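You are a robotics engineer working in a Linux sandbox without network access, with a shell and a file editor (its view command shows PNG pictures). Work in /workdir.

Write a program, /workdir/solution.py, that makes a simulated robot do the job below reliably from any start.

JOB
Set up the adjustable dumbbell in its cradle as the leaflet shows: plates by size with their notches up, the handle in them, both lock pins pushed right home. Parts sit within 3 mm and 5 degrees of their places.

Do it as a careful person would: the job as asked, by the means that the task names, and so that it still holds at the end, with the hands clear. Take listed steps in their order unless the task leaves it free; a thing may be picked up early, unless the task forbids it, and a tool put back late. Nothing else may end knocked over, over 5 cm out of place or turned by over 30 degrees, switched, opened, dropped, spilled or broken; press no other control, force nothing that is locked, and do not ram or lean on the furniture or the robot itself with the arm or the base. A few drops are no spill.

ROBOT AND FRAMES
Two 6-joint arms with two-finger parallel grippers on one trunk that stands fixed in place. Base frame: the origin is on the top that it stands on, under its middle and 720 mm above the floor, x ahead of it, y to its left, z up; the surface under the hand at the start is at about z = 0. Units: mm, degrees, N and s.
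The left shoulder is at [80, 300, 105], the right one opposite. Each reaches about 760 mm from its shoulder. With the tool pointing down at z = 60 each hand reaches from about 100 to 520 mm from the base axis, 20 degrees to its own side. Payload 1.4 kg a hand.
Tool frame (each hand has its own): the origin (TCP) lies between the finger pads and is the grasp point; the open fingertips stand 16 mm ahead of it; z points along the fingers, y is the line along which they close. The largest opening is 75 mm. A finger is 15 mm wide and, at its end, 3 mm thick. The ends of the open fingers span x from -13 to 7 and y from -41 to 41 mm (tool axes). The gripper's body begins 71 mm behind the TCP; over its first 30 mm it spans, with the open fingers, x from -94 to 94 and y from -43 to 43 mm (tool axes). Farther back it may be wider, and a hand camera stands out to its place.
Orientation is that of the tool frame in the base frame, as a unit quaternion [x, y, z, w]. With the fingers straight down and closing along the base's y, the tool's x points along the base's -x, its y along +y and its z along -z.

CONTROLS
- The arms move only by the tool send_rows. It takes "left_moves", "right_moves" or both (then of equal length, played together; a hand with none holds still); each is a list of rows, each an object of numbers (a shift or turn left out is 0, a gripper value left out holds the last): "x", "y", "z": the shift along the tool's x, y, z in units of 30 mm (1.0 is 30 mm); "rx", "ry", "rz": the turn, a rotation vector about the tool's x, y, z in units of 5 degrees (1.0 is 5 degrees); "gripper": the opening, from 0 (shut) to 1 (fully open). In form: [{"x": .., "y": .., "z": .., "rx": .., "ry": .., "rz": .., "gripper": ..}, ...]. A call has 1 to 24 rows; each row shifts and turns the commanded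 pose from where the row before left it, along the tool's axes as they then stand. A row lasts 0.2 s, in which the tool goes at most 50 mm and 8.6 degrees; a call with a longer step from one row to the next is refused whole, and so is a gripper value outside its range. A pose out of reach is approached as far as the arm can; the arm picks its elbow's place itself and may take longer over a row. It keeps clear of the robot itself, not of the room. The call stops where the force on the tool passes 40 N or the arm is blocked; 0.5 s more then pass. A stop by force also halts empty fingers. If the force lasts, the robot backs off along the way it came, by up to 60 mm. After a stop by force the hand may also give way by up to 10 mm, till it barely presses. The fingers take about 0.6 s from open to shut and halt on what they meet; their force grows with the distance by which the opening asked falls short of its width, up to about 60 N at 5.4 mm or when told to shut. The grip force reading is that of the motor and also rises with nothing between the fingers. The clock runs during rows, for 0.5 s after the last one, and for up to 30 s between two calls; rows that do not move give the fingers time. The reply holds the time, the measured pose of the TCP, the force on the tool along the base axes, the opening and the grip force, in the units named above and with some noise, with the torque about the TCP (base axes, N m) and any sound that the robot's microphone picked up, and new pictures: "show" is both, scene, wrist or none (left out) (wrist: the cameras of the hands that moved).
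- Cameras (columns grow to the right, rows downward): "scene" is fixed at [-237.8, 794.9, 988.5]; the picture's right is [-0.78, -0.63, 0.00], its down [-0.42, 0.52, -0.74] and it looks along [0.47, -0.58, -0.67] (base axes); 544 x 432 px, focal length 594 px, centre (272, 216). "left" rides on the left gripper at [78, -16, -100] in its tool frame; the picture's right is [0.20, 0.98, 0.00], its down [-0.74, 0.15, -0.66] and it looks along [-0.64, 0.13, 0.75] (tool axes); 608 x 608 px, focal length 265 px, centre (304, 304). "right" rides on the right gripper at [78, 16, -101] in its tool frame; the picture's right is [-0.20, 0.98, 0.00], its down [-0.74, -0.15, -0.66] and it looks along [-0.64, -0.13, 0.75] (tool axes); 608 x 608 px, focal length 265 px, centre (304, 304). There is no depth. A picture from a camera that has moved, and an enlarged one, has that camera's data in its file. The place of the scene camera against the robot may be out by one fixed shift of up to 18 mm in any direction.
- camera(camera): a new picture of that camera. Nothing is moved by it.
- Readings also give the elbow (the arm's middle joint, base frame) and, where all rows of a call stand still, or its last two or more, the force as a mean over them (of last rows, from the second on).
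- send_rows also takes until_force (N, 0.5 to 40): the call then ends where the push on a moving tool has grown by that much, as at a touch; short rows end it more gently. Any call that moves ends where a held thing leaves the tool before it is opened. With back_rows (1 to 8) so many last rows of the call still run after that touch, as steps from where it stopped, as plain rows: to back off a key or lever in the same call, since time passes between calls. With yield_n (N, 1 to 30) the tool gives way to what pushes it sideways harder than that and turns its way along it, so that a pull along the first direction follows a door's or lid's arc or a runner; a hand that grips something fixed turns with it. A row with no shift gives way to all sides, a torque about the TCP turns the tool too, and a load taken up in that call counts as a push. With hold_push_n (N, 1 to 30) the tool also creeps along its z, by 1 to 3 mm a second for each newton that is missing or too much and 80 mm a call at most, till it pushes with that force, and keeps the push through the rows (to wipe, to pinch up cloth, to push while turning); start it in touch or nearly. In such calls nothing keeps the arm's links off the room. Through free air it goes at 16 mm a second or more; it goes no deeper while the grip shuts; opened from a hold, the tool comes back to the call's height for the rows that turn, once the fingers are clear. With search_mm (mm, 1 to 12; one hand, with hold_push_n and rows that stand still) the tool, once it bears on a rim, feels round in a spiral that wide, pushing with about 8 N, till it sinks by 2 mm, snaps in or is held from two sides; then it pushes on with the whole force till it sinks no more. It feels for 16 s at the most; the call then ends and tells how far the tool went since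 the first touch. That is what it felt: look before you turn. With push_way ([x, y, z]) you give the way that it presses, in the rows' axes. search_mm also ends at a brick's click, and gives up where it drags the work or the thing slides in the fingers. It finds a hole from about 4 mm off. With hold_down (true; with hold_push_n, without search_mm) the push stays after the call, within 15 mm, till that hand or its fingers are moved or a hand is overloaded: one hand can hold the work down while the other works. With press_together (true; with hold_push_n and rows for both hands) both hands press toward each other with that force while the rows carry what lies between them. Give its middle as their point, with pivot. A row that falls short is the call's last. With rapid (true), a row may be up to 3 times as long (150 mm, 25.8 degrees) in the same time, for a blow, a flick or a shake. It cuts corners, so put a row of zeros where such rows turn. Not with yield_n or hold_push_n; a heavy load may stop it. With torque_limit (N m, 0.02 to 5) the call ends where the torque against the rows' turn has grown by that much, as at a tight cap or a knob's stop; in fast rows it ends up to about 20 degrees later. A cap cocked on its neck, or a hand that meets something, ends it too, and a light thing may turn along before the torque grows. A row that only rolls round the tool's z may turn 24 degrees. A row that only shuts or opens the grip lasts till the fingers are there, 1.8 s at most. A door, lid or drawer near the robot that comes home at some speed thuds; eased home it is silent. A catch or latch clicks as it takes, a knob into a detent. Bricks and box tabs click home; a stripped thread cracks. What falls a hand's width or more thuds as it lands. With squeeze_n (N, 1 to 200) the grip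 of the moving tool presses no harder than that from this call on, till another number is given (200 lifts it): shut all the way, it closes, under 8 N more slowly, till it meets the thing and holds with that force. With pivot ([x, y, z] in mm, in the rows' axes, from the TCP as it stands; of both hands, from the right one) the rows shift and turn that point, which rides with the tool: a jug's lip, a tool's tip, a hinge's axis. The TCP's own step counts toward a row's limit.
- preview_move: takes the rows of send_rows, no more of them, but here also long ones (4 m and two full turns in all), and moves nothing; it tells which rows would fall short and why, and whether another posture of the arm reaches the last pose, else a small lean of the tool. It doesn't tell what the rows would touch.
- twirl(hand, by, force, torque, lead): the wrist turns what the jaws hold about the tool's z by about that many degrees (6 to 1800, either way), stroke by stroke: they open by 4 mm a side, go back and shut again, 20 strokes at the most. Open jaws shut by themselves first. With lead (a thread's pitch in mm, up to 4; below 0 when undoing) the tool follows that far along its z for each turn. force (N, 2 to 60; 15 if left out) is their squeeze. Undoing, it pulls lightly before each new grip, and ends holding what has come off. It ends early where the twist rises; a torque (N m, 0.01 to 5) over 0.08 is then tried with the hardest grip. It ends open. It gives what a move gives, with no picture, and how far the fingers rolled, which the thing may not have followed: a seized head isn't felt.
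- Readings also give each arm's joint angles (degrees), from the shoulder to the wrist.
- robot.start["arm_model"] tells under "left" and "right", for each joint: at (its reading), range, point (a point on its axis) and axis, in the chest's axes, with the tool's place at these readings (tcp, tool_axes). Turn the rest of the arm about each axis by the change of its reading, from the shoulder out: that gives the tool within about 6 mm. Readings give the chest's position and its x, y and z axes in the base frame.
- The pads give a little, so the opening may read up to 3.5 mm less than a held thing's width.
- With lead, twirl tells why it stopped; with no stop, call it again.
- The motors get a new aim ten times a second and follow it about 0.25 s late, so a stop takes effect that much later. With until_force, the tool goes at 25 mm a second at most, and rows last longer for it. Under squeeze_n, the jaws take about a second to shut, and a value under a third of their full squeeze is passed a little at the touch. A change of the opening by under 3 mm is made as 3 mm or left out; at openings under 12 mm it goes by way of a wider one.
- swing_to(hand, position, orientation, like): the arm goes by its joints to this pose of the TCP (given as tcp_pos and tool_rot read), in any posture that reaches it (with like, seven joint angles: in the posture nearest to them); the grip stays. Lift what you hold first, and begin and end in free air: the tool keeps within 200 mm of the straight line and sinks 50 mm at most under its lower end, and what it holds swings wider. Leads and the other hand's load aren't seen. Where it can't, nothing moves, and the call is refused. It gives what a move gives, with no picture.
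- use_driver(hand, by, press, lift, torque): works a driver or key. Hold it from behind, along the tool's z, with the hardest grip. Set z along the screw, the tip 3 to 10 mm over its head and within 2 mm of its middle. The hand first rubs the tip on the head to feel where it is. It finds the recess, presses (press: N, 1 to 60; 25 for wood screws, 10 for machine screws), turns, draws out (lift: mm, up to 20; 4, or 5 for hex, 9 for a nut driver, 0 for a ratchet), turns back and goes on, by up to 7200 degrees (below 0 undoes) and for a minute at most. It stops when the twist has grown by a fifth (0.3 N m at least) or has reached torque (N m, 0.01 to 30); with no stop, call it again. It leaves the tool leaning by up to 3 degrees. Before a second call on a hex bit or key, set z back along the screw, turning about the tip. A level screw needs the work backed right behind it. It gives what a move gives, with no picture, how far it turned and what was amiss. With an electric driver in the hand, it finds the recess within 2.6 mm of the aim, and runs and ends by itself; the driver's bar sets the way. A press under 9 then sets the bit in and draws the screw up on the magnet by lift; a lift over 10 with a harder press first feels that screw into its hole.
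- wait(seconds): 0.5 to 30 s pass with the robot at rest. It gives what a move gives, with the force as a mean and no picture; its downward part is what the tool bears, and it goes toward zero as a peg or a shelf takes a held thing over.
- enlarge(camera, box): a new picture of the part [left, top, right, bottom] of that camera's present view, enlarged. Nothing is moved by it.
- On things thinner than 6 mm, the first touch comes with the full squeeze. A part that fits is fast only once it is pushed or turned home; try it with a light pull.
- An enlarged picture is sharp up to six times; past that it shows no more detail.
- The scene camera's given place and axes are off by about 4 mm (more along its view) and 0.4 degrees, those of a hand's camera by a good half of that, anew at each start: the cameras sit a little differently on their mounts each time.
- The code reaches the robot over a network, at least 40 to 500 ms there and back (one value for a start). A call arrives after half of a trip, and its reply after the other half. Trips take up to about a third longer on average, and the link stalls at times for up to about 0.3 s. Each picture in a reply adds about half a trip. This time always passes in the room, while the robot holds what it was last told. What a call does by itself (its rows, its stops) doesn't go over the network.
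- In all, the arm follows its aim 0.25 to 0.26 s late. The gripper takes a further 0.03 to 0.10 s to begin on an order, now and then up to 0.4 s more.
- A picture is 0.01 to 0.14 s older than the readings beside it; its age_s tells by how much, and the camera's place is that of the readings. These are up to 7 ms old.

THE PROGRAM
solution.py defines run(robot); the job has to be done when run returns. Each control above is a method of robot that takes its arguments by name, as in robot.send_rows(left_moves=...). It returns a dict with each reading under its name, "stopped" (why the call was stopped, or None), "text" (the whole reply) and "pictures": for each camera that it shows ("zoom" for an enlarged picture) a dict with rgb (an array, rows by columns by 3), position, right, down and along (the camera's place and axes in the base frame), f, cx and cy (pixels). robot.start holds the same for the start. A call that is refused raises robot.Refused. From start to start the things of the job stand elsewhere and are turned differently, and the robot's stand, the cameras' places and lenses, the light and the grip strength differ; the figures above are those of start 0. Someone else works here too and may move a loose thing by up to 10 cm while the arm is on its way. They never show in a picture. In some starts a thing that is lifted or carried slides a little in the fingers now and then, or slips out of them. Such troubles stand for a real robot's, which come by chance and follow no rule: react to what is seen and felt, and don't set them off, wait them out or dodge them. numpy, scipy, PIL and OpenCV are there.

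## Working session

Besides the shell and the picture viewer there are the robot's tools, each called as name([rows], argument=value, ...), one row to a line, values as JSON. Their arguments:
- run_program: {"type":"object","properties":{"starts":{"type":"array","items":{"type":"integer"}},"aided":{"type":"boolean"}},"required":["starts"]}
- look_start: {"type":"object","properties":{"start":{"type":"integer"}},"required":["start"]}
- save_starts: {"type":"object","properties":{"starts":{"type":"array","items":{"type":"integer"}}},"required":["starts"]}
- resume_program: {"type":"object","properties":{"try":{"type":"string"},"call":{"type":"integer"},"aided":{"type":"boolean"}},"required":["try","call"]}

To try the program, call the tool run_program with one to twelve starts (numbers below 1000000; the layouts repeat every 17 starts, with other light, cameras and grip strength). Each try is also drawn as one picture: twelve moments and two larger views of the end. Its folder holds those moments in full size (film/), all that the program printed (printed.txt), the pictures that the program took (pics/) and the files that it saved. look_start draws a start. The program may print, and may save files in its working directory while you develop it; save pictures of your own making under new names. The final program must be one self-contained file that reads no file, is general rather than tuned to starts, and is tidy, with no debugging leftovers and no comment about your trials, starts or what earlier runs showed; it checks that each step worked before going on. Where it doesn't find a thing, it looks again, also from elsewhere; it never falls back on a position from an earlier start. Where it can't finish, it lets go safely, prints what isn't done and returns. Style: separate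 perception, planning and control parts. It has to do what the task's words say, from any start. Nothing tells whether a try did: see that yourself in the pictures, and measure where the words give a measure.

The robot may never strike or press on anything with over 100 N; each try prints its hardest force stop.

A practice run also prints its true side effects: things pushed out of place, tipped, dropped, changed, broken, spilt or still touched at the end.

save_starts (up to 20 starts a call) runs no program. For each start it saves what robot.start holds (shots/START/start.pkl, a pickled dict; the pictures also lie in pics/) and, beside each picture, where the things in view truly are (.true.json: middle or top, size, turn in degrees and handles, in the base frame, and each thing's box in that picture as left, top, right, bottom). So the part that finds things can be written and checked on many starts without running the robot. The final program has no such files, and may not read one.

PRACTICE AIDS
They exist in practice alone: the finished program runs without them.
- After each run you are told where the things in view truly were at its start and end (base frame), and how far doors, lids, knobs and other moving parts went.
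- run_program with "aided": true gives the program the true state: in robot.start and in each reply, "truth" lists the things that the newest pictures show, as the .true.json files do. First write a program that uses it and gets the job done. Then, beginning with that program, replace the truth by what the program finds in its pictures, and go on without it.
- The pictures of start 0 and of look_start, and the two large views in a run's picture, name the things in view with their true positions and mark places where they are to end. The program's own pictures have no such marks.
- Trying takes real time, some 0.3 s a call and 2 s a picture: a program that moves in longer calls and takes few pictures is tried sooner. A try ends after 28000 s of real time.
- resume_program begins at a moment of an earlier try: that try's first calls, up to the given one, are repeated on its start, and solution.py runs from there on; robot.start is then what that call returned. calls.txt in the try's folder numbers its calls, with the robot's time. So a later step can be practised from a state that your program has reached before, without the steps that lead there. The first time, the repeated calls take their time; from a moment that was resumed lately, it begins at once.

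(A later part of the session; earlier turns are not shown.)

View /tmp/a.png

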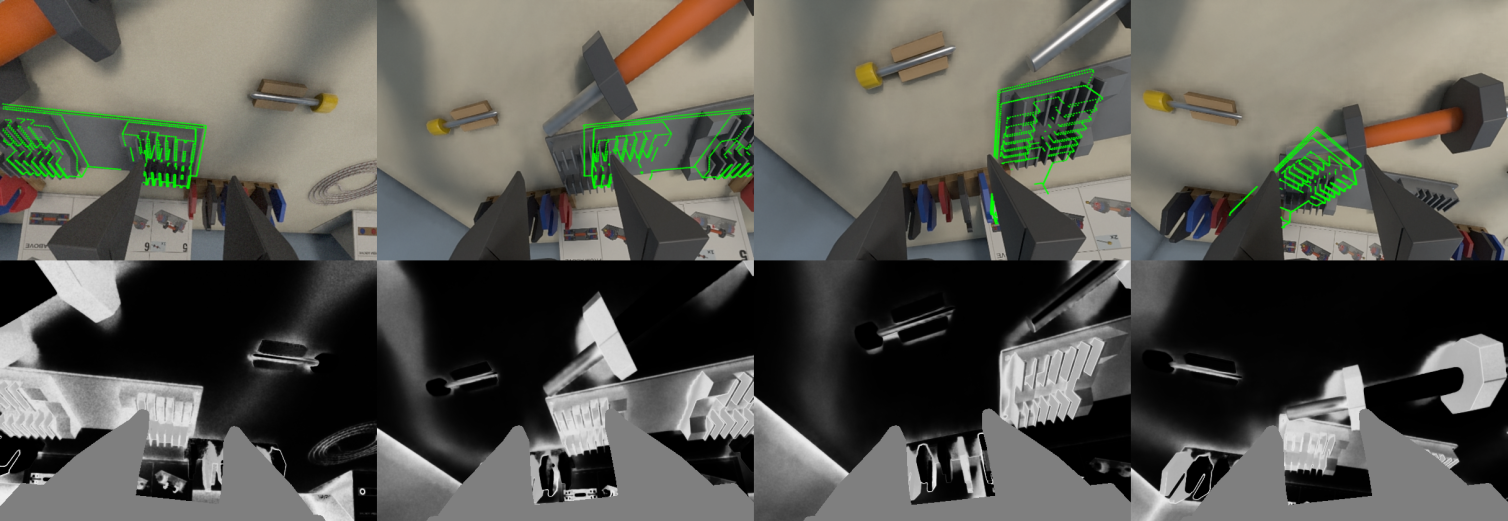

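```bash
cd /workdir/dev; ls; wc -l src/*.py; cat src/a_base.py src/b_shapes.py
```

```text
an3.py
an3_006_start13.pkl
an3_006_start7.pkl
an3_006_start9.pkl
an3b.py
an3c.py
an3d.py
an4.py
build.sh
cfg.py
cls.py
common.py
core.py
cr0.pkl
cr1.pkl
cr1.py
cradle_cal.py
dbg.py
e1.py
e2.py
e3.py
e4.py
e5.py
e6.py
e7.py
e8.py
e9.py
fing.py
kin.py
mk.sh
pinfit.py
pinfit2.py
reach.py
rect.py
show.py
src
t1.py
trace.py
util.py
vis0.py
xlib.py
   78 src/a_base.py
  163 src/b_shapes.py
  218 src/c_vision.py
   90 src/d_finding.py
  248 src/e_control.py
  426 src/f_planning.py
 1223 total
"""Sets up the adjustable dumbbell in its cradle: plates by size, the handle, both lock pins.

The file has four parts: the shapes of the things, perception (fitting those shapes to the
hand cameras' pictures), control (arms with soft, rubbing joints) and planning (the job's steps).
Lengths are in mm, angles in degrees, and a pose is a 4x4 matrix.
"""
from collections import namedtuple

import cv2
import numpy as np
from scipy.spatial import ConvexHull
from scipy.spatial.transform import Rotation

RAD = np.pi / 180


def pose(p=(0, 0, 0), R=None):
    T = np.eye(4)
    T[:3, 3] = p
    if R is not None:
        T[:3, :3] = R
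    return T


def turn(x=0.0, y=0.0, z=0.0):
    """The pose that only turns, by a rotation vector."""
    return pose(R=Rotation.from_rotvec([x, y, z], degrees=True).as_matrix())


def shift(x=0.0, y=0.0, z=0.0):
    return pose((x, y, z))


def inv(T):
    return pose(-T[:3, :3].T @ T[:3, 3], T[:3, :3].T)


def apply(T, points):
    return np.asarray(points, float) @ T[:3, :3].T + T[:3, 3]


def from_twist(x):
    """The pose for six numbers: a shift and a rotation vector."""
    return shift(*x[:3]) @ turn(*x[3:])


def to_twist(T):
    return np.r_[T[:3, 3], Rotation.from_matrix(T[:3, :3]).as_rotvec(degrees=True)]


def adjoint(T):
    """Carries a small twist from the frame T to the frame that T is given in."""
    R = T[:3, :3]
    return np.block([[R, np.cross(T[:3, 3], R.T).T * RAD], [np.zeros((3, 3)), R]])


def spread(*sigmas):
    """A twist's covariance from six standard deviations, or from one for shifts and one for turns."""
    return np.diag(np.repeat(sigmas, 6 // len(sigmas)).astype(float) ** 2)


def carried(T, cov):
    return adjoint(T) @ cov @ adjoint(T).T


def heading(T):
    """The turn about the vertical that brings the base's y axis to the y axis of T."""
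    return np.degrees(np.arctan2(-T[0, 1], T[1, 1]))




def levelled(T):
    return shift(*T[:3, 3]) @ turn(z=heading(T))


def wrapped(angle, period=360):
    return (angle + period / 2) % period - period / 2
# ---------------------------------------------------------------------------------------------
# Shapes. Each thing is a set of prisms along its own y axis, with z up.
# ---------------------------------------------------------------------------------------------

COLOURS = dict(table=(165, 165, 150), grey=(90, 95, 105), red=(140, 35, 40), blue=(30, 50, 125),
               black=(42, 42, 42), steel=(105, 115, 120), orange=(170, 65, 20),
               yellow=(170, 145, 15), wood=(105, 75, 45))
PLATE_RADIUS = dict(red=40.0, blue=46.0, black=52.0)      # in the leaflet's order
PLATE_THICKNESS = 10.0
NOTCH_HALF = 12.0
AXIS_HEIGHT = 62.0
DIVIDER_TOP = 45.4
FIRST_DIVIDER, SLOT_PITCH = 76.9, 13.8
SLOTS = dict(red=(5, 4), blue=(3, 2), black=(1, 0))       # counted from the middle outward
COLLAR_RADIUS = 40.0
HOLE_DROP, HOLE_RADIUS = 26.0, 4.8
PIN_LENGTH, KNOB_LENGTH, KNOB_RADIUS = 96.0, 22.0, 11.9
FINGERTIP = 16.0
FINGER_SECTIONS = [(16, -7, 3), (0, -16, 7), (-20, -30, 16), (-40, -55, 24), (-58, -85, 28)]   # z, far x, thickness


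class Shape:
    """Convex pieces, each given as (corners, colour)."""

    def __init__(self, pieces):
        self.pieces = pieces
        planes, starts, ends = [], [], []
        for corners, _ in pieces:
            faces = ConvexHull(corners).equations
            faces = faces[[k for k, face in enumerate(faces) if not np.isclose(faces[:k], face).all(1).any()]]
            lies_on = (np.abs(corners @ faces[:, :3].T + faces[:, 3]) < 1e-4).astype(int)
            a, b = np.nonzero(np.triu(lies_on @ lies_on.T >= 2, 1))
            planes.append(faces)
            starts.append(corners[a])
            ends.append(corners[b])
        counts = [len(faces) for faces in planes]
        self.normals, self.offsets = np.vstack(planes)[:, :3], -np.vstack(planes)[:, 3]
        self.first, self.piece_of = np.cumsum(counts) - counts, np.repeat(np.arange(len(counts)), counts)
        self.starts, self.ends = np.vstack(starts), np.vstack(ends)
        self.tones = np.log([COLOURS[colour] for _, colour in pieces])
        corners = np.vstack([corners for corners, _ in pieces])
        self.middle = (corners.min(0) + corners.max(0)) / 2
        self.radius = np.linalg.norm(corners - self.middle, axis=1).max()

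    def joined(self, other, T):
        """This shape with another one fixed to it at pose T."""
        return Shape(self.pieces + [(apply(T, corners), colour) for corners, colour in other.pieces])

    def edge_points(self, spacing):
        """Points along all edges, and the edges' directions there."""
        span = self.ends - self.starts
        length = np.linalg.norm(span, axis=1)
        count = np.maximum(1, (length / spacing).astype(int))
        edge = np.repeat(np.arange(len(count)), count)
        part = (np.arange(len(edge)) - np.repeat(np.cumsum(count) - count, count) + 0.5) / count[edge]
        return self.starts[edge] + span[edge] * part[:, None], (span / length[:, None])[edge]

    def inner_points(self, count):
        """Points spread through the pieces, close under their faces, and their colours."""
        rng = np.random.default_rng(0)
        areas = np.array([ConvexHull(corners).area for corners, _ in self.pieces])
        chosen = [self.pieces[k] for k in np.searchsorted(np.cumsum(areas), np.linspace(0, areas.sum(), count + 2)[1:-1])]
        points = [rng.dirichlet(np.full(len(corners), 1.5 / len(corners))) @ corners for corners, _ in chosen]
        return np.array(points), np.array([colour for _, colour in chosen])

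    def trace(self, T, rays):
        """Depth, normal and tone where rays from the origin first meet the shape at pose T."""
        normals = self.normals @ T[:3, :3].T
        slope = (rays @ normals.T).astype(np.float32)
        slope[np.abs(slope) < 1e-9] = 1e-9
        t = (self.offsets + normals @ T[:3, 3]).astype(np.float32) / slope
        entering = np.where(slope < 0, t, -np.inf)
        near = np.maximum.reduceat(entering, self.first, 1)
        far = np.minimum.reduceat(np.where(slope > 0, t, np.inf), self.first, 1)
        near = np.where((near < far) & (near > 0), near, np.inf)
        piece = near.argmin(1)
        face = np.where(self.piece_of == piece[:, None], entering, -np.inf).argmax(1)
        return near.min(1), normals[face], self.tones[piece]


def prisms_shape(prisms):
    """A shape of prisms along y, each given as (corners in x and z, y from, y to, colour)."""
    return Shape([(np.array([(x, y, z) for x, z in corners for y in (y0, y1)], float), colour)
                  for corners, y0, y1, colour in prisms])


def rectangle(x0, x1, z0, z1):
    return [(x0, z0), (x1, z0), (x1, z1), (x0, z1)]


def polygon(radius, sides):
    """A regular polygon that stands on a flat; the radius is that of its flats."""
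    a = (np.arange(sides) + 0.5) * 2 * np.pi / sides
    return np.c_[np.sin(a), np.cos(a)] * radius / np.cos(np.pi / sides)


def cradle_shape():
    """The origin is on the bench, under the cradle's middle."""
    half, base = 55.5, 7.2
    prisms = [(rectangle(-59.1, 59.1, 0, base), -177.4, 177.4, 'grey')]
    seats = [(COLLAR_RADIUS, 52, 76.9), (52, 76.9, 104.5), (46, 104.5, 132.1), (40, 132.1, 161.1)]
    for end in (-1, 1):
        for radius, y0, y1 in seats:
            floor, flat = AXIS_HEIGHT - radius, 0.425 * radius
            prisms.append((rectangle(-half, half, base, floor), end * y0, end * y1, 'grey'))
            for side in (-1, 1):
                cheek = [(flat, floor), (half, floor), (half, floor + 18), (flat + 18, floor + 18)]
                prisms.append((np.array(cheek) * [side, 1], end * y0, end * y1, 'grey'))
        for k in range(7):
            y = end * (FIRST_DIVIDER + k * SLOT_PITCH)
            for side in (-1, 1):
                wall = rectangle(side * 17.15, side * half, base, DIVIDER_TOP)
                prisms.append((wall, y - 1.4, y + 1.4, 'grey'))
    return prisms_shape(prisms)


def plate_shape(colour):
    """An octagon with its notch up; the origin is its middle."""
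    r, n, h = PLATE_RADIUS[colour], NOTCH_HALF, PLATE_THICKNESS / 2
    a = r * np.tan(np.pi / 8)
    prong = np.array([(n, -r), (a, -r), (r, -a), (r, a), (a, r), (n + 2, r), (n, r - 3)])
    throat = np.array([(0, -r), (n, -r), (n, -3), (8.5, -8.5), (0, -n)])
    parts = [(part * [side, 1], -h, h, colour) for side in (-1, 1)
             for part in (prong, throat[[0, 1, 3, 4]], throat[[1, 2, 3]])]
    return prisms_shape(parts + [(polygon(HOLE_RADIUS, 8) - [0, HOLE_DROP], -h - 0.05, h + 0.05, 'black')])


def handle_shape():
    """The origin is the middle of the grip."""
    prisms = [(polygon(14, 20), -55, 55, 'orange')]
    for end in (-1, 1):
        prisms += [(polygon(COLLAR_RADIUS, 8), end * 55, end * 75, 'black'),
                   (polygon(10, 20), end * 75, end * 162, 'steel')]
    return prisms_shape(prisms)


def lathed(rings, sides):
    """The corners of a round piece along y, from rings given as (y, radius)."""
    return np.array([(x, y, z) for y, radius in rings for x, z in polygon(radius, sides)])


def pin_shape():
    """The origin is where the shaft leaves the knob; the shaft points along -y."""
    knob = [(0, KNOB_RADIUS - 1), (1, KNOB_RADIUS), (KNOB_LENGTH - 1, KNOB_RADIUS), (KNOB_LENGTH, KNOB_RADIUS - 1)]
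    shaft = [(-PIN_LENGTH, 1.6), (5 - PIN_LENGTH, 4), (0, 4)]
    return Shape([(lathed(knob, 20), 'yellow'), (lathed(shaft, 12), 'steel')])


def finger_shape(side):
    """In the tool's frame, with the jaws shut."""
    sections = [[(x, side * y, z) for x in (far, 7) for y in (0, thick)] for z, far, thick in FINGER_SECTIONS]
    return Shape([(np.array(a + b, float), 'black') for a, b in zip(sections, sections[1:])])


FINGERS = {side: finger_shape(side) for side in (-1, 1)}

# height: of the origin when the thing rests on the bench; period: the turn after which it looks the same
Kind = namedtuple('Kind', 'name shape colour height period grip_width weight')
CRADLE = Kind('cradle', cradle_shape(), 'grey', 0.0, 180, None, None)
HANDLE = Kind('handle', handle_shape(), 'orange', COLLAR_RADIUS, 180, 28.0, 6.5)
PIN = Kind('lock pin', pin_shape(), 'yellow', 12.0, 360, 2 * KNOB_RADIUS, 0.0)
PLATES = {colour: Kind(f'{colour} plate', plate_shape(colour), colour, radius + 4, 180, PLATE_THICKNESS,
                       2.6 * (radius / 40) ** 2) for colour, radius in PLATE_RADIUS.items()}
```

```bash
cd /workdir/dev; cat src/c_vision.py src/d_finding.py
```

```text
# ---------------------------------------------------------------------------------------------
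# Perception: fitting shapes to the edges in a picture.
# ---------------------------------------------------------------------------------------------

Edges = namedtuple('Edges', 'points directions contrast')    # in the shape's own frame
Fit = namedtuple('Fit', 'pose cov support count')             # pose in the camera's frame


class View:
    """One picture with its camera's data."""

    def __init__(self, picture):
        self.rgb = np.ascontiguousarray(picture['rgb'])
        self.f = float(picture['f'])
        self.centre = np.array([picture['cx'], picture['cy']], float) - 0.5
        axes = np.c_[picture['right'], picture['down'], picture['along']]
        self.reported = pose(picture['position'], Rotation.from_matrix(axes).as_matrix())
        self.size = np.array(self.rgb.shape[1::-1])
        self.pose, self.doubt = self.reported, np.zeros((6, 6))     # the camera's place, once it is better known
        self.fingers = []
        self.free = np.ones(self.rgb.shape[:2], bool)
        self.tone = np.log(cv2.GaussianBlur(self.rgb.astype(np.float32), (0, 0), 0.7) + 12)

    def pixels(self, points):
        return points[..., :2] / np.maximum(points[..., 2:], 1e-3) * self.f + self.centre

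    def rays(self, pixels):
        return np.c_[(pixels - self.centre) / self.f, np.ones(len(pixels))]

    def across(self, points, directions):
        """Unit vectors in the picture at right angles to the edges."""
        along = self.pixels(points + 0.1 * directions) - self.pixels(points)
        along /= np.linalg.norm(along, axis=-1, keepdims=True) + 1e-12
        return along[..., ::-1] * [-1, 1]

    def sees(self, points):
        px = self.pixels(points)
        inside = (points[:, 2] > 20) & (px > 4).all(1) & (px < self.size - 5).all(1)
        inside[inside] = self.free[px[inside, 1].astype(int), px[inside, 0].astype(int)]
        return inside

    def cover(self, points, margin=1):
        """The part of the picture that the hull of these points covers."""
        mask = np.zeros(self.free.shape, np.uint8)
        hull = cv2.convexHull(np.int32(np.clip(self.pixels(points), -5000, 5000)))
        cv2.fillConvexPoly(mask, hull, 1)
        cv2.polylines(mask, [hull], True, 1, 2 * margin)
        return mask > 0

    def outline(self, bodies, margin):
        """The part of the picture that these bodies cover."""
        mask = np.zeros(self.free.shape, bool)
        for shape, T in bodies:
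            for corners, _ in shape.pieces:
                corners = apply(T, corners)
                if corners[:, 2].min() > 10:
                    mask |= self.cover(corners, margin)
        return mask

    def add_hand(self, tool, opening):
        """Notes the fingers and rules out their body; tool is the tool's pose in the camera's frame."""
        self.fingers = [(shape, tool @ shift(y=side * opening / 2)) for side, shape in FINGERS.items()]
        body = [(x, y, z) for x in (-94, 0) for y in (-80, 80) for z in (-55, -120)]
        self.free &= ~self.cover(apply(tool, body), 5)

    def dull(self, points):
        """Within this hull, darkens all that stands out from a plain ground, so that glints make no edges."""
        ground = np.log(cv2.medianBlur(self.rgb, 61).astype(np.float32) + 12)
        strange = np.clip(np.linalg.norm(self.tone - ground, axis=2) / 0.15 - 0.4, 0, 1) * self.cover(points)
        self.tone += strange[..., None] * (ground - 0.5 - self.tone)


def seen_from(view, bodies):
    return [(shape, inv(view.pose) @ T) for shape, T in bodies]


def read_at(image, pixels):
    px = pixels.astype(np.float32)
    return cv2.remap(image, px[..., 0], px[..., 1], cv2.INTER_LINEAR, borderMode=cv2.BORDER_REPLICATE)


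def trace_bodies(bodies, rays):
    depth, normal = np.full(len(rays), np.inf), np.zeros((len(rays), 3))
    tone = np.tile(np.log(COLOURS['table']), (len(rays), 1))
    ways = rays / np.linalg.norm(rays, axis=1)[:, None]
    for shape, T in bodies:
        passing = np.flatnonzero(np.linalg.norm(np.cross(ways, apply(T, shape.middle)), axis=1) < shape.radius)
        if len(passing):
            d, n, t = shape.trace(T, rays[passing])
            nearer = d < depth[passing]
            hit = passing[nearer]
            depth[hit], normal[hit], tone[hit] = d[nearer], n[nearer], t[nearer]
    return depth, normal, tone


def visible_edges(view, shape, T, others, spacing):
    """The edge points that should show, each with the step in tone expected across it."""
    points, directions = shape.edge_points(spacing)
    bodies = [(shape, T), *others, *view.fingers]
    keep = np.flatnonzero(view.sees(apply(T, points)))
    P = apply(T, points[keep])
    front = trace_bodies(bodies, P / P[:, 2:])[0] > P[:, 2] - 0.3
    keep, P = keep[front], P[front]
    across = view.across(P, directions[keep] @ T[:3, :3].T)
    up = -view.reported[:3, :3].T @ [0, 0, -1]
    tones, clear = [], np.ones(len(P), bool)
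    for side in (-1, 1):
        rays = view.rays(view.pixels(P) + side * across * 0.25 * view.f / P[:, 2:])
        depth, normal, tone = trace_bodies(bodies, rays)
        behind = np.minimum(depth - P[:, 2], 15)
        light = np.where(np.isfinite(depth), 0.35 * (normal @ up) - 0.015 * np.maximum(behind - 2, 0), 0.35)
        tones.append(tone + light[:, None])
        clear &= behind > -3
    contrast = tones[1] - tones[0]
    clear &= np.linalg.norm(contrast, axis=1) > 0.25
    return Edges(points[keep[clear]], directions[keep[clear]], contrast[clear])


def nearest_edges(view, edges, T, reach):
    """For each edge point: the offset to the picture's edge, its weight and its rate with T's twist."""
    P = apply(T, edges.points)
    across = view.across(P, edges.directions @ T[:3, :3].T)
    steps = np.arange(-reach - 1.5, reach + 1.6, 0.5)
    line = view.pixels(P)[:, None] + steps[:, None] * across[:, None]
    along = (across[:, ::-1] * [1, -1])[:, None]
    profile = sum(read_at(view.tone, line + k * along) for k in (-1.5, 0, 1.5)) / 3
    way = edges.contrast / np.linalg.norm(edges.contrast, axis=1)[:, None]
    profile = np.einsum('nkc,nc->nk', profile, way)
    slope, steps = profile[:, 2:] - profile[:, :-2], steps[1:-1]
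    inner = slope[:, 1:-1]
    peaks = (inner >= slope[:, :-2]) & (inner > slope[:, 2:]) & (inner > 0)
    merit = np.where(peaks, inner * np.exp(-(steps[1:-1] / reach) ** 2), 0)
    row, best = np.arange(len(P)), merit.argmax(1) + 1
    a, b, c = slope[row, best - 1], slope[row, best], slope[row, best + 1]
    offset = steps[best] + 0.25 * np.clip((a - c) / np.minimum(a - 2 * b + c, -1e-6), -1, 1)
    weight = np.where(merit.max(1) > 0, np.clip((b - 0.02) / 0.08, 0, 1), 0)
    pull = np.c_[across, -(across * P[:, :2]).sum(1) / P[:, 2]] * view.f / P[:, 2:] @ T[:3, :3]
    return offset, weight, np.c_[pull, np.cross(edges.points, pull) * RAD]


EDGE_NOISE = 2.0     # px; far above a single point's scatter, as neighbours err together


def refine(view, shape, T, prior, cov, others, reaches, spacing=3.0):
    """Pulls the pose T onto the picture's edges, held by the prior pose and its covariance."""
    hold = np.linalg.inv(cov)
    for k, reach in enumerate(reaches):
        if k % 2 == 0:
            edges = visible_edges(view, shape, T, others, spacing)
        if len(edges.points) < 12:
            return Fit(T, cov, 0.0, 0)
        offset, weight, rate = nearest_edges(view, edges, T, reach)
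        away, step = to_twist(inv(prior) @ T), np.zeros(6)
        for _ in range(6):
            w = weight / (1 + ((offset - rate @ step) / (0.4 * reach)) ** 2) ** 2 / EDGE_NOISE ** 2
            information = rate.T @ (rate * w[:, None]) + hold
            step = np.linalg.solve(information, rate.T @ (w * offset) - hold @ away)
        T = T @ from_twist(step)
    support = np.mean(weight * np.exp(-((offset - rate @ step) / 1.2) ** 2))
    return Fit(T, np.linalg.inv(information), float(support), len(offset))


def search(view, edges, T, cov, rng, keep):
    """Poses drawn round T, bred on ever sharper pictures; returns the best few that differ."""
    root = np.linalg.cholesky(cov)
    P = apply(T, edges.points)
    across = view.across(P, edges.directions @ T[:3, :3].T)
    strength = np.linalg.norm(edges.contrast, axis=1)
    rate = nearest_edges(view, edges, T, 1)[2] @ root
    reach = np.sqrt((rate ** 2).sum(1).mean())
    stiffness = rate.T @ rate / len(rate)
    draws = rng.standard_normal((6000, 6)) * 1.2
    for blur in [b for b in (16, 11, 8, 5.5, 4, 2.8) if b < reach / 2] + [2, 1.4]:
        odds = strength ** (3 if blur > 3 else 1)
        use = rng.choice(len(P), 140, p=odds / odds.sum())
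        twists = draws @ root.T
        turned = Rotation.from_rotvec(twists[:, 3:], degrees=True).as_matrix()
        moved = edges.points[use] @ turned.transpose(0, 2, 1) + twists[:, None, :3]
        px = view.pixels(apply(T, moved))
        image = cv2.GaussianBlur(view.tone, (0, 0), 0.6 * blur)
        step = read_at(image, px + 0.8 * blur * across[use]) - read_at(image, px - 0.8 * blur * across[use])
        along = np.einsum('pnc,nc->pn', step, edges.contrast[use] / strength[use, None])
        astray = np.sqrt(np.maximum((step ** 2).sum(2) - along ** 2, 0))
        inside = ((px > 0) & (px < view.size)).all(2)
        agreement = np.tanh(2 * (along - 0.7 * astray) / strength[use]) * inside
        merit = agreement.mean(1) - 0.004 * (draws ** 2).sum(1)
        best = draws[np.argsort(-merit)[:60]]
        jitter = np.linalg.cholesky(np.linalg.inv(stiffness / (0.7 * blur) ** 2 + 4 * np.eye(6)))
        draws = np.vstack([best, best[rng.integers(60, size=2400)] + rng.standard_normal((2400, 6)) @ jitter.T])
    chosen = []
    for draw in best:
        if all((draw - other) @ stiffness @ (draw - other) > 9 for other in chosen):
            chosen.append(draw)
    return [T @ from_twist(root @ draw) for draw in chosen[:keep]]


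def locate(view, shape, prior, cov, others=(), enough=0.6, tries=2):
    """Where a shape lies in the camera's frame, given a prior pose and the covariance of its twist."""
    best = refine(view, shape, prior, prior, cov, others, (5, 4, 3, 2, 2))
    rng = np.random.default_rng(0)
    for _ in range(tries):
        if best.support >= enough:
            break
        edges = visible_edges(view, shape, prior, others, 3.0)
        if len(edges.points) < 12:
            break
        for start in search(view, edges, prior, cov, rng, 3):
            fit = refine(view, shape, start, prior, cov, others, (5, 4, 3, 3, 2, 2))
            best = max(best, fit, key=lambda f: f.support)
    return best




def sight(view, shape, guess, cov, others=(), enough=0.5):
    """Like locate, but all poses are given in the frame that the view's pose is given in."""
    fit = locate(view, shape, inv(view.pose) @ guess, cov, seen_from(view, others), enough)
    return fit._replace(pose=view.pose @ fit.pose)
# ---------------------------------------------------------------------------------------------
# Perception: finding things anywhere on the bench by their colours.
# ---------------------------------------------------------------------------------------------

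SHADES = dict(table=(1.0, 0.62), grey=(0.68,), black=(0.65,), red=(0.8, 0.3), blue=(0.8, 0.3),
              orange=(0.9, 0.45), yellow=(0.9, 0.45), wood=(1.1, 0.5))      # how light each colour shows


def colour_evidence(view, known=()):
    """For each colour, a map from -1 (not it) to 1 (it), judged against the bench's own tone.

    It is 0 where the hand or a known body covers the picture.
    """
    rays = view.rays(np.indices(view.free.shape)[::-1].reshape(2, -1).T)
    downward = (rays @ view.reported[2, :3] < -0.45 * np.linalg.norm(rays, axis=1)).reshape(view.free.shape)
    clear = view.free & ~view.outline(view.fingers, 6)
    tones = view.tone[clear & downward]
    light = tones.mean(1)
    ground = np.median(tones[(light >= np.percentile(light, 60)) & (light <= np.percentile(light, 90))], axis=0)
    odds = dict.fromkeys(SHADES, 0)
    for colour, shades in SHADES.items():
        for shade in shades:
            expected = np.log((np.multiply(COLOURS[colour], shade) + 12) / np.add(COLOURS['table'], 12))
            miss = view.tone - (ground + expected).astype(np.float32)
            lighter = miss.mean(2)
            odds[colour] += np.exp(-(lighter / 0.4) ** 2 - ((miss - lighter[..., None]) ** 2).sum(2) / 0.2 ** 2)
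    total = sum(odds.values()) + 1e-9
    odds['steel'] = total - odds['table'] - odds['yellow']
    odds['grey'] = odds['grey'] + 0.7 * odds['black']
    clear &= ~view.outline(seen_from(view, known), 1)
    return {colour: ((2 * share / total - 1) * clear).astype(np.float32) for colour, share in odds.items()}


def agreement(view, evidence, points, colours):
    """For sets of points in the camera's frame: how well their colours fit, and the area that they spread over."""
    px = view.pixels(points)
    inside = ((px > 0) & (px < view.size - 1)).all(2) & (points[..., 2] > 20)
    values = np.zeros(inside.shape, np.float32)
    for colour in set(colours):
        values[:, colours == colour] = read_at(evidence[colour], px[:, colours == colour])
    px = np.clip(px, 0, view.size)
    px -= px.mean(1, keepdims=True)
    area = np.sqrt(np.abs(np.linalg.det(px.transpose(0, 2, 1) @ px)))
    return (values * inside).mean(1), area


def likely_poses(view, evidence, kind, places, count):
    """The best few resting poses of a kind, of those at the given places on the bench."""
    T = inv(view.pose)
    points, colours = kind.shape.inner_points(90)
    places = np.c_[places, np.full(len(places), kind.height)]
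    nearby = cv2.blur(np.maximum(evidence[kind.colour], 0), (31, 31))
    anchors = apply(T, places)
    places = places[view.sees(anchors)]
    px = view.pixels(apply(T, places)).astype(int)
    places = places[nearby[px[:, 1], px[:, 0]] > 0.06][:30000]
    if not len(places):
        return []
    yaws = np.arange(-kind.period / 2, kind.period / 2, 6.0)
    merit = np.zeros((len(yaws), len(places)))
    for k, yaw in enumerate(yaws):
        fitting, area = agreement(view, evidence, apply(T, places[:, None] + apply(turn(z=yaw), points)), colours)
        merit[k] = np.where(fitting > 0.15, fitting * area ** 0.3, 0)
    found = []
    while len(found) < count and merit.max() > 0:
        k, n = np.unravel_index(merit.argmax(), merit.shape)
        found.append(shift(*places[n]) @ turn(z=yaws[k]))
        alike = np.abs(wrapped(yaws - yaws[k], kind.period)) < 25
        merit[np.ix_(alike, np.linalg.norm(places - places[n], axis=1) < 0.3 * kind.shape.radius + 8)] = 0
    return found


def find_all(view, kind, places, known, most):
    """Poses of things of a kind that show in the view, other than the known bodies."""
    known, found = list(known), []
    points, colours = kind.shape.inner_points(90)
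    while len(found) < most:
        evidence = colour_evidence(view, known)
        fits = []
        for guess in likely_poses(view, evidence, kind, places, 4):
            cov = carried(inv(guess), view.doubt) + spread(4, 4, 2, 1, 1, 5)
            fit = sight(view, kind.shape, guess, cov, known, enough=0.4)
            fitting = agreement(view, evidence, apply(inv(view.pose) @ fit.pose, points)[None], colours)[0][0]
            if fit.support > 0.3 and fit.count > 25 and fitting > 0.2:
                fits.append((fit.support + 0.5 * fitting, fit.pose))
        if not fits:
            break
        found.append(max(fits, key=lambda fit: fit[0])[1])
        known.append((kind.shape, found[-1]))
    return found
```

```bash
cd /workdir/dev; cat src/e_control.py
```

```text
# ---------------------------------------------------------------------------------------------
# Control. Poses are given in the cradle's frame; each arm learns from its pictures of the
# cradle where it stands in that frame and by how much its joint readings are off.
# ---------------------------------------------------------------------------------------------

JOINTS = [0, 1, 3, 4, 5, 6]                                      # the readings that belong to a joint
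FRICTION = np.array([0.3, 0.65, 0.62, 0.45, 0.52, 0.45])        # a moving joint's lag, degrees
STIFFNESS = np.array([80, 80, 80, 10, 10, 10]) * 1000 * RAD      # N mm for each degree
FULL_OPENING = 75.0
ROWS_PER_CALL = 24

OFFSETS, MOUNT, STAND, PLAY = slice(0, 6), slice(6, 12), slice(12, 18), slice(18, 24)
CALIBRATION_SIGMA = np.r_[2, 2, 2, 5, 3, 3, 1.5, 1.5, 1.5, 0.2, 0.2, 0.2, 30, 30, 2, 0.2, 0.2, 10, [0.15] * 6]


class Chain:
    """An arm's joints, as the robot describes them."""

    def __init__(self, model, chest):
        self.at = np.array(model['at'])[JOINTS]
        self.limits = np.array(model['range'])[JOINTS]
        self.points = apply(chest, np.array(model['point'])[JOINTS])
        axes = np.array(model['axis'])[JOINTS] @ chest[:3, :3].T
        self.axes = axes / np.linalg.norm(axes, axis=1)[:, None]
        self.home = chest @ pose(model['tcp'], Rotation.from_matrix(np.transpose(model['tool_axes'])).as_matrix())

    def forward(self, q):
        """The tool's pose, and its shift and turn for each degree of each joint."""
        turns = Rotation.from_rotvec(self.axes * (q - self.at)[:, None], degrees=True).as_matrix()
        T, points, axes = np.eye(4), [], []
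        for point, axis, R in zip(self.points, self.axes, turns):
            points.append(apply(T, point))
            axes.append(T[:3, :3] @ axis)
            T = T @ pose(point - R @ point, R)
        T = T @ self.home
        return T, np.c_[np.cross(axes, T[:3, 3] - points) * RAD, axes].T

    def inverse(self, goal, q, limits=None):
        """Joint angles for a pose; at a limit the tool's position counts for more than its turn."""
        low, high = (-np.inf, np.inf) if limits is None else limits.T
        weight = np.repeat([1, 0.4], 3)
        for _ in range(30):
            T, rates = self.forward(q)
            miss = weight * np.r_[goal[:3, 3] - T[:3, 3], to_twist(goal @ inv(T))[3:]]
            rates = weight[:, None] * rates
            wish = np.linalg.lstsq(rates, miss, rcond=1e-5)[0]
            step = np.clip(q + wish, low, high) - q
            free = np.abs(step - wish) < 1e-9
            step[free] = np.linalg.lstsq(rates[:, free], miss - rates[:, ~free] @ step[~free], rcond=1e-5)[0]
            q = np.clip(q + step / max(1, np.abs(step).max() / 20), low, high)
            if np.abs(step).max() < 1e-3:
                break
        return q


class Calibration:
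    """A Kalman filter over joint offsets, the camera's mount, the arm's stand and the joints' play."""

    def __init__(self, chain, mount):
        self.chain, self.nominal_mount = chain, mount
        self.restart(np.eye(4))

    def restart(self, cradle):
        """Begins anew from a rough pose of the cradle in the base frame."""
        self.cradle, self.state, self.cov = cradle, np.zeros(24), np.diag(CALIBRATION_SIGMA ** 2)

    @property
    def base(self):
        """The pose of the robot's base."""
        return inv(self.cradle @ from_twist(self.state[STAND]))

    @property
    def mount(self):
        return self.nominal_mount @ from_twist(self.state[MOUNT])

    def tool(self, q, state=None):
        x = self.state if state is None else state
        return inv(self.cradle @ from_twist(x[STAND])) @ self.chain.forward(q + x[OFFSETS] + x[PLAY])[0]

    def joints(self, tool, near):
        error = self.state[OFFSETS] + self.state[PLAY]
        limits = self.chain.limits + [2.5, -2.5] + error[:, None]
        return self.chain.inverse(self.cradle @ from_twist(self.state[STAND]) @ tool, near + error, limits) - error

    def camera(self, q, state=None):
        x = self.state if state is None else state
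        return self.tool(q, x) @ self.nominal_mount @ from_twist(x[MOUNT])

    def rates(self, q, state):
        """The twist that the cradle seems to make in the picture for each number of the state."""
        here = self.camera(q, state)
        return np.array([to_twist(here @ inv(self.camera(q, state + d))) for d in np.eye(24) * 0.01]).T / 0.01

    def loosen(self):
        """Forgets the play, which changes with each move."""
        self.cov[PLAY, :] = self.cov[:, PLAY] = 0
        self.cov[PLAY, PLAY] = np.diag(CALIBRATION_SIGMA[PLAY] ** 2)

    def doubt(self, q):
        rates = self.rates(q, self.state)
        return rates @ self.cov @ rates.T

    def learn(self, q, fit):
        prior = self.state.copy()
        prior[PLAY] = 0
        x = prior
        for _ in range(3):
            rates = self.rates(q, x)
            gain = self.cov @ rates.T @ np.linalg.inv(rates @ self.cov @ rates.T + fit.cov)
            x = prior + gain @ (to_twist(self.camera(q, x) @ fit.pose) + rates @ (x - prior))
        self.state, self.cov = x, self.cov - gain @ rates @ self.cov

    def learn_pad_plane(self, seen):
        """A plate, seen at this pose from the camera, lies in the tool's middle plane: that shows the mount."""
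        def off_plane(x):
            T = self.nominal_mount @ from_twist(x[MOUNT]) @ seen
            return np.r_[T[1, 3], T[[0, 2], 1] / RAD]
        miss = off_plane(self.state)
        rates = np.array([off_plane(self.state + d) - miss for d in np.eye(24) * 0.01]).T / 0.01
        gain = self.cov @ rates.T @ np.linalg.inv(rates @ self.cov @ rates.T + np.diag([0.6, 1.0, 1.0]) ** 2)
        self.state, self.cov = self.state - gain @ miss, self.cov - gain @ rates @ self.cov


def between(a, b, part):
    turned = to_twist(inv(a) @ b)[3:] * part
    return pose(a[:3, 3] + (b[:3, 3] - a[:3, 3]) * part, (a @ turn(*turned))[:3, :3])


def sample_path(stops, pace):
    """One pose for each row along straight lines through the stops, easing in and out."""
    steps = [to_twist(inv(a) @ b) for a, b in zip(stops, stops[1:])]
    marks = np.cumsum([0] + [max(np.linalg.norm(s[:3]), 5 * np.linalg.norm(s[3:]), 1e-3) for s in steps])
    count = int(np.ceil(marks[-1] / pace)) + 3
    speed = np.minimum(1, np.minimum((np.arange(count) + 1) / 2, (count - np.arange(count)) ** 2 / 12))
    places = np.interp(np.cumsum(speed) / speed.sum() * marks[-1], marks, np.arange(len(stops)))
    legs = np.minimum(places.astype(int), len(steps) - 1)
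    return [between(stops[k], stops[k + 1], place - k) for k, place in zip(legs, places)]


class Arm:
    """Moves one hand. Its joints lag by their friction and sag under a load, so it aims past its goal."""

    def __init__(self, robot, side):
        start = robot.start
        self.robot, self.side = robot, side
        self.chain = Chain(start['arm_model'][side], pose(start['chest position'], np.transpose(start['chest axes'])))
        self.read(start)
        camera = View(start['pictures'][side]).reported
        self.calibration = Calibration(self.chain, inv(self.chain.forward(self.q)[0]) @ camera)
        self.aim, self.bias = self.q.copy(), np.zeros(6)
        self.bear()

    def read(self, reply):
        get = lambda name: reply[f'{self.side}_{name}']
        tcp = pose(get('tcp_pos'), Rotation.from_quat(get('tool_rot')).as_matrix())
        self.q = self.chain.inverse(tcp, np.array(get('joint angles'))[JOINTS])
        self.width, self.force = get('width'), np.array(get('contact_force'))
        beyond = f'{self.side} hand out of reach' in reply['text']
        self.stopped = reply['stopped'] or ('out of reach' if beyond else None)

    @property
    def tool(self):
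        return self.calibration.tool(self.q)

    def bear(self, point=(0, 0, 0), force=(0, 0, 0)):
        """Notes the force that is to act on the hand from now on, at a point in the tool's frame."""
        self.load = np.array(point, float), self.calibration.cradle[:3, :3] @ force

    def sag(self, q):
        """How far the joints yield to the load."""
        (T, rates), (point, force) = self.chain.forward(q), self.load
        return np.r_[force / RAD, np.cross(T[:3, :3] @ point, force)] @ rates / STIFFNESS

    def send(self, rows, **options):
        self.read(self.robot.send_rows(**{f'{self.side}_moves': rows}, **options))

    def move(self, *stops, pace=25.0, opening=None, free=True, **options):
        """Goes through the stops; returns False if the robot stopped it. A free move touches nothing."""
        begin, q = self.q, self.q
        lean = np.clip((self.aim - self.bias + self.sag(q) - q) / FRICTION, -1, 1)
        aims = []
        for tool in sample_path([self.tool, *stops], pace):
            ahead = self.calibration.joints(tool, q)
            lean = np.clip(lean + (ahead - q) / 0.02, -1, 1)
            q = ahead
            aims.append(np.clip(q + self.bias - self.sag(q) + FRICTION * lean, *(self.chain.limits + [1, -1]).T))
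        if not self.follow(aims, opening, **options):
            return False
        if free:
            slack = self.aim + self.sag(self.q) - self.q
            sliding = (np.abs(self.q - begin) > 0.15) & (np.abs(lean) == 1)
            self.bias += np.where(sliding, 0.6 * (slack - FRICTION * lean - self.bias), 0)
            self.bias = np.clip(self.bias, slack - 1.2 * FRICTION, slack + 1.2 * FRICTION)
        return True

    def follow(self, aims, opening=None, **options):
        rows, T = [], self.chain.forward(self.aim)[0]
        for aim in aims:
            goal = self.chain.forward(aim)[0]
            whole = to_twist(inv(T) @ goal)
            pieces = int(max(np.linalg.norm(whole[:3]) / 48, np.linalg.norm(whole[3:]) / 8.2)) + 1
            for piece in range(pieces, 0, -1):
                ahead = between(T, goal, 1 / piece)
                twist = to_twist(inv(T) @ ahead) / np.repeat([30, 5], 3)
                rows.append(dict(zip(('x', 'y', 'z', 'rx', 'ry', 'rz'), twist.tolist())))
                T = ahead
        if opening is not None:
            rows[0]['gripper'] = opening / FULL_OPENING
        for k in range(0, len(rows), ROWS_PER_CALL):
            self.send(rows[k:k + ROWS_PER_CALL], **options)
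            if self.stopped:
                self.aim, self.bias = self.q - self.sag(self.q), np.zeros(6)
                return False
        self.aim = aims[-1]
        return True

    def relax(self):
        """Takes back the push that the arm has built up against whatever it touches."""
        rest = self.q + self.bias - self.sag(self.q)
        self.follow([(self.aim + rest) / 2, rest, rest])

    def grip(self, opening, squeeze=200):
        self.send([{'gripper': opening / FULL_OPENING}], squeeze_n=squeeze)

    def look(self):
        """A new picture, with the hand's own fingers noted in it."""
        view = View(self.robot.camera(camera=self.side)['pictures'][self.side])
        self.q = self.chain.inverse(view.reported @ inv(self.calibration.nominal_mount), self.q)
        self.calibration.loosen()
        self.place_view(view)
        return view

    def place_view(self, view):
        view.pose, view.doubt = self.calibration.camera(self.q), self.calibration.doubt(self.q)
        view.add_hand(inv(self.calibration.mount), self.width)

    def orient(self, view, cradle, others=(), least=0.3):
        """Corrects the calibration and the view's pose by the cradle; returns whether it showed."""
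        fit = locate(view, cradle, inv(view.pose), 2 * view.doubt, seen_from(view, others), max(least, 0.42))
        if fit.support < least or fit.count < 100:
            return False
        self.calibration.learn(self.q, fit)
        self.place_view(view)
        return True

    @property
    def fingers(self):
        return [(shape, self.tool @ shift(y=side * self.width / 2)) for side, shape in FINGERS.items()]
```

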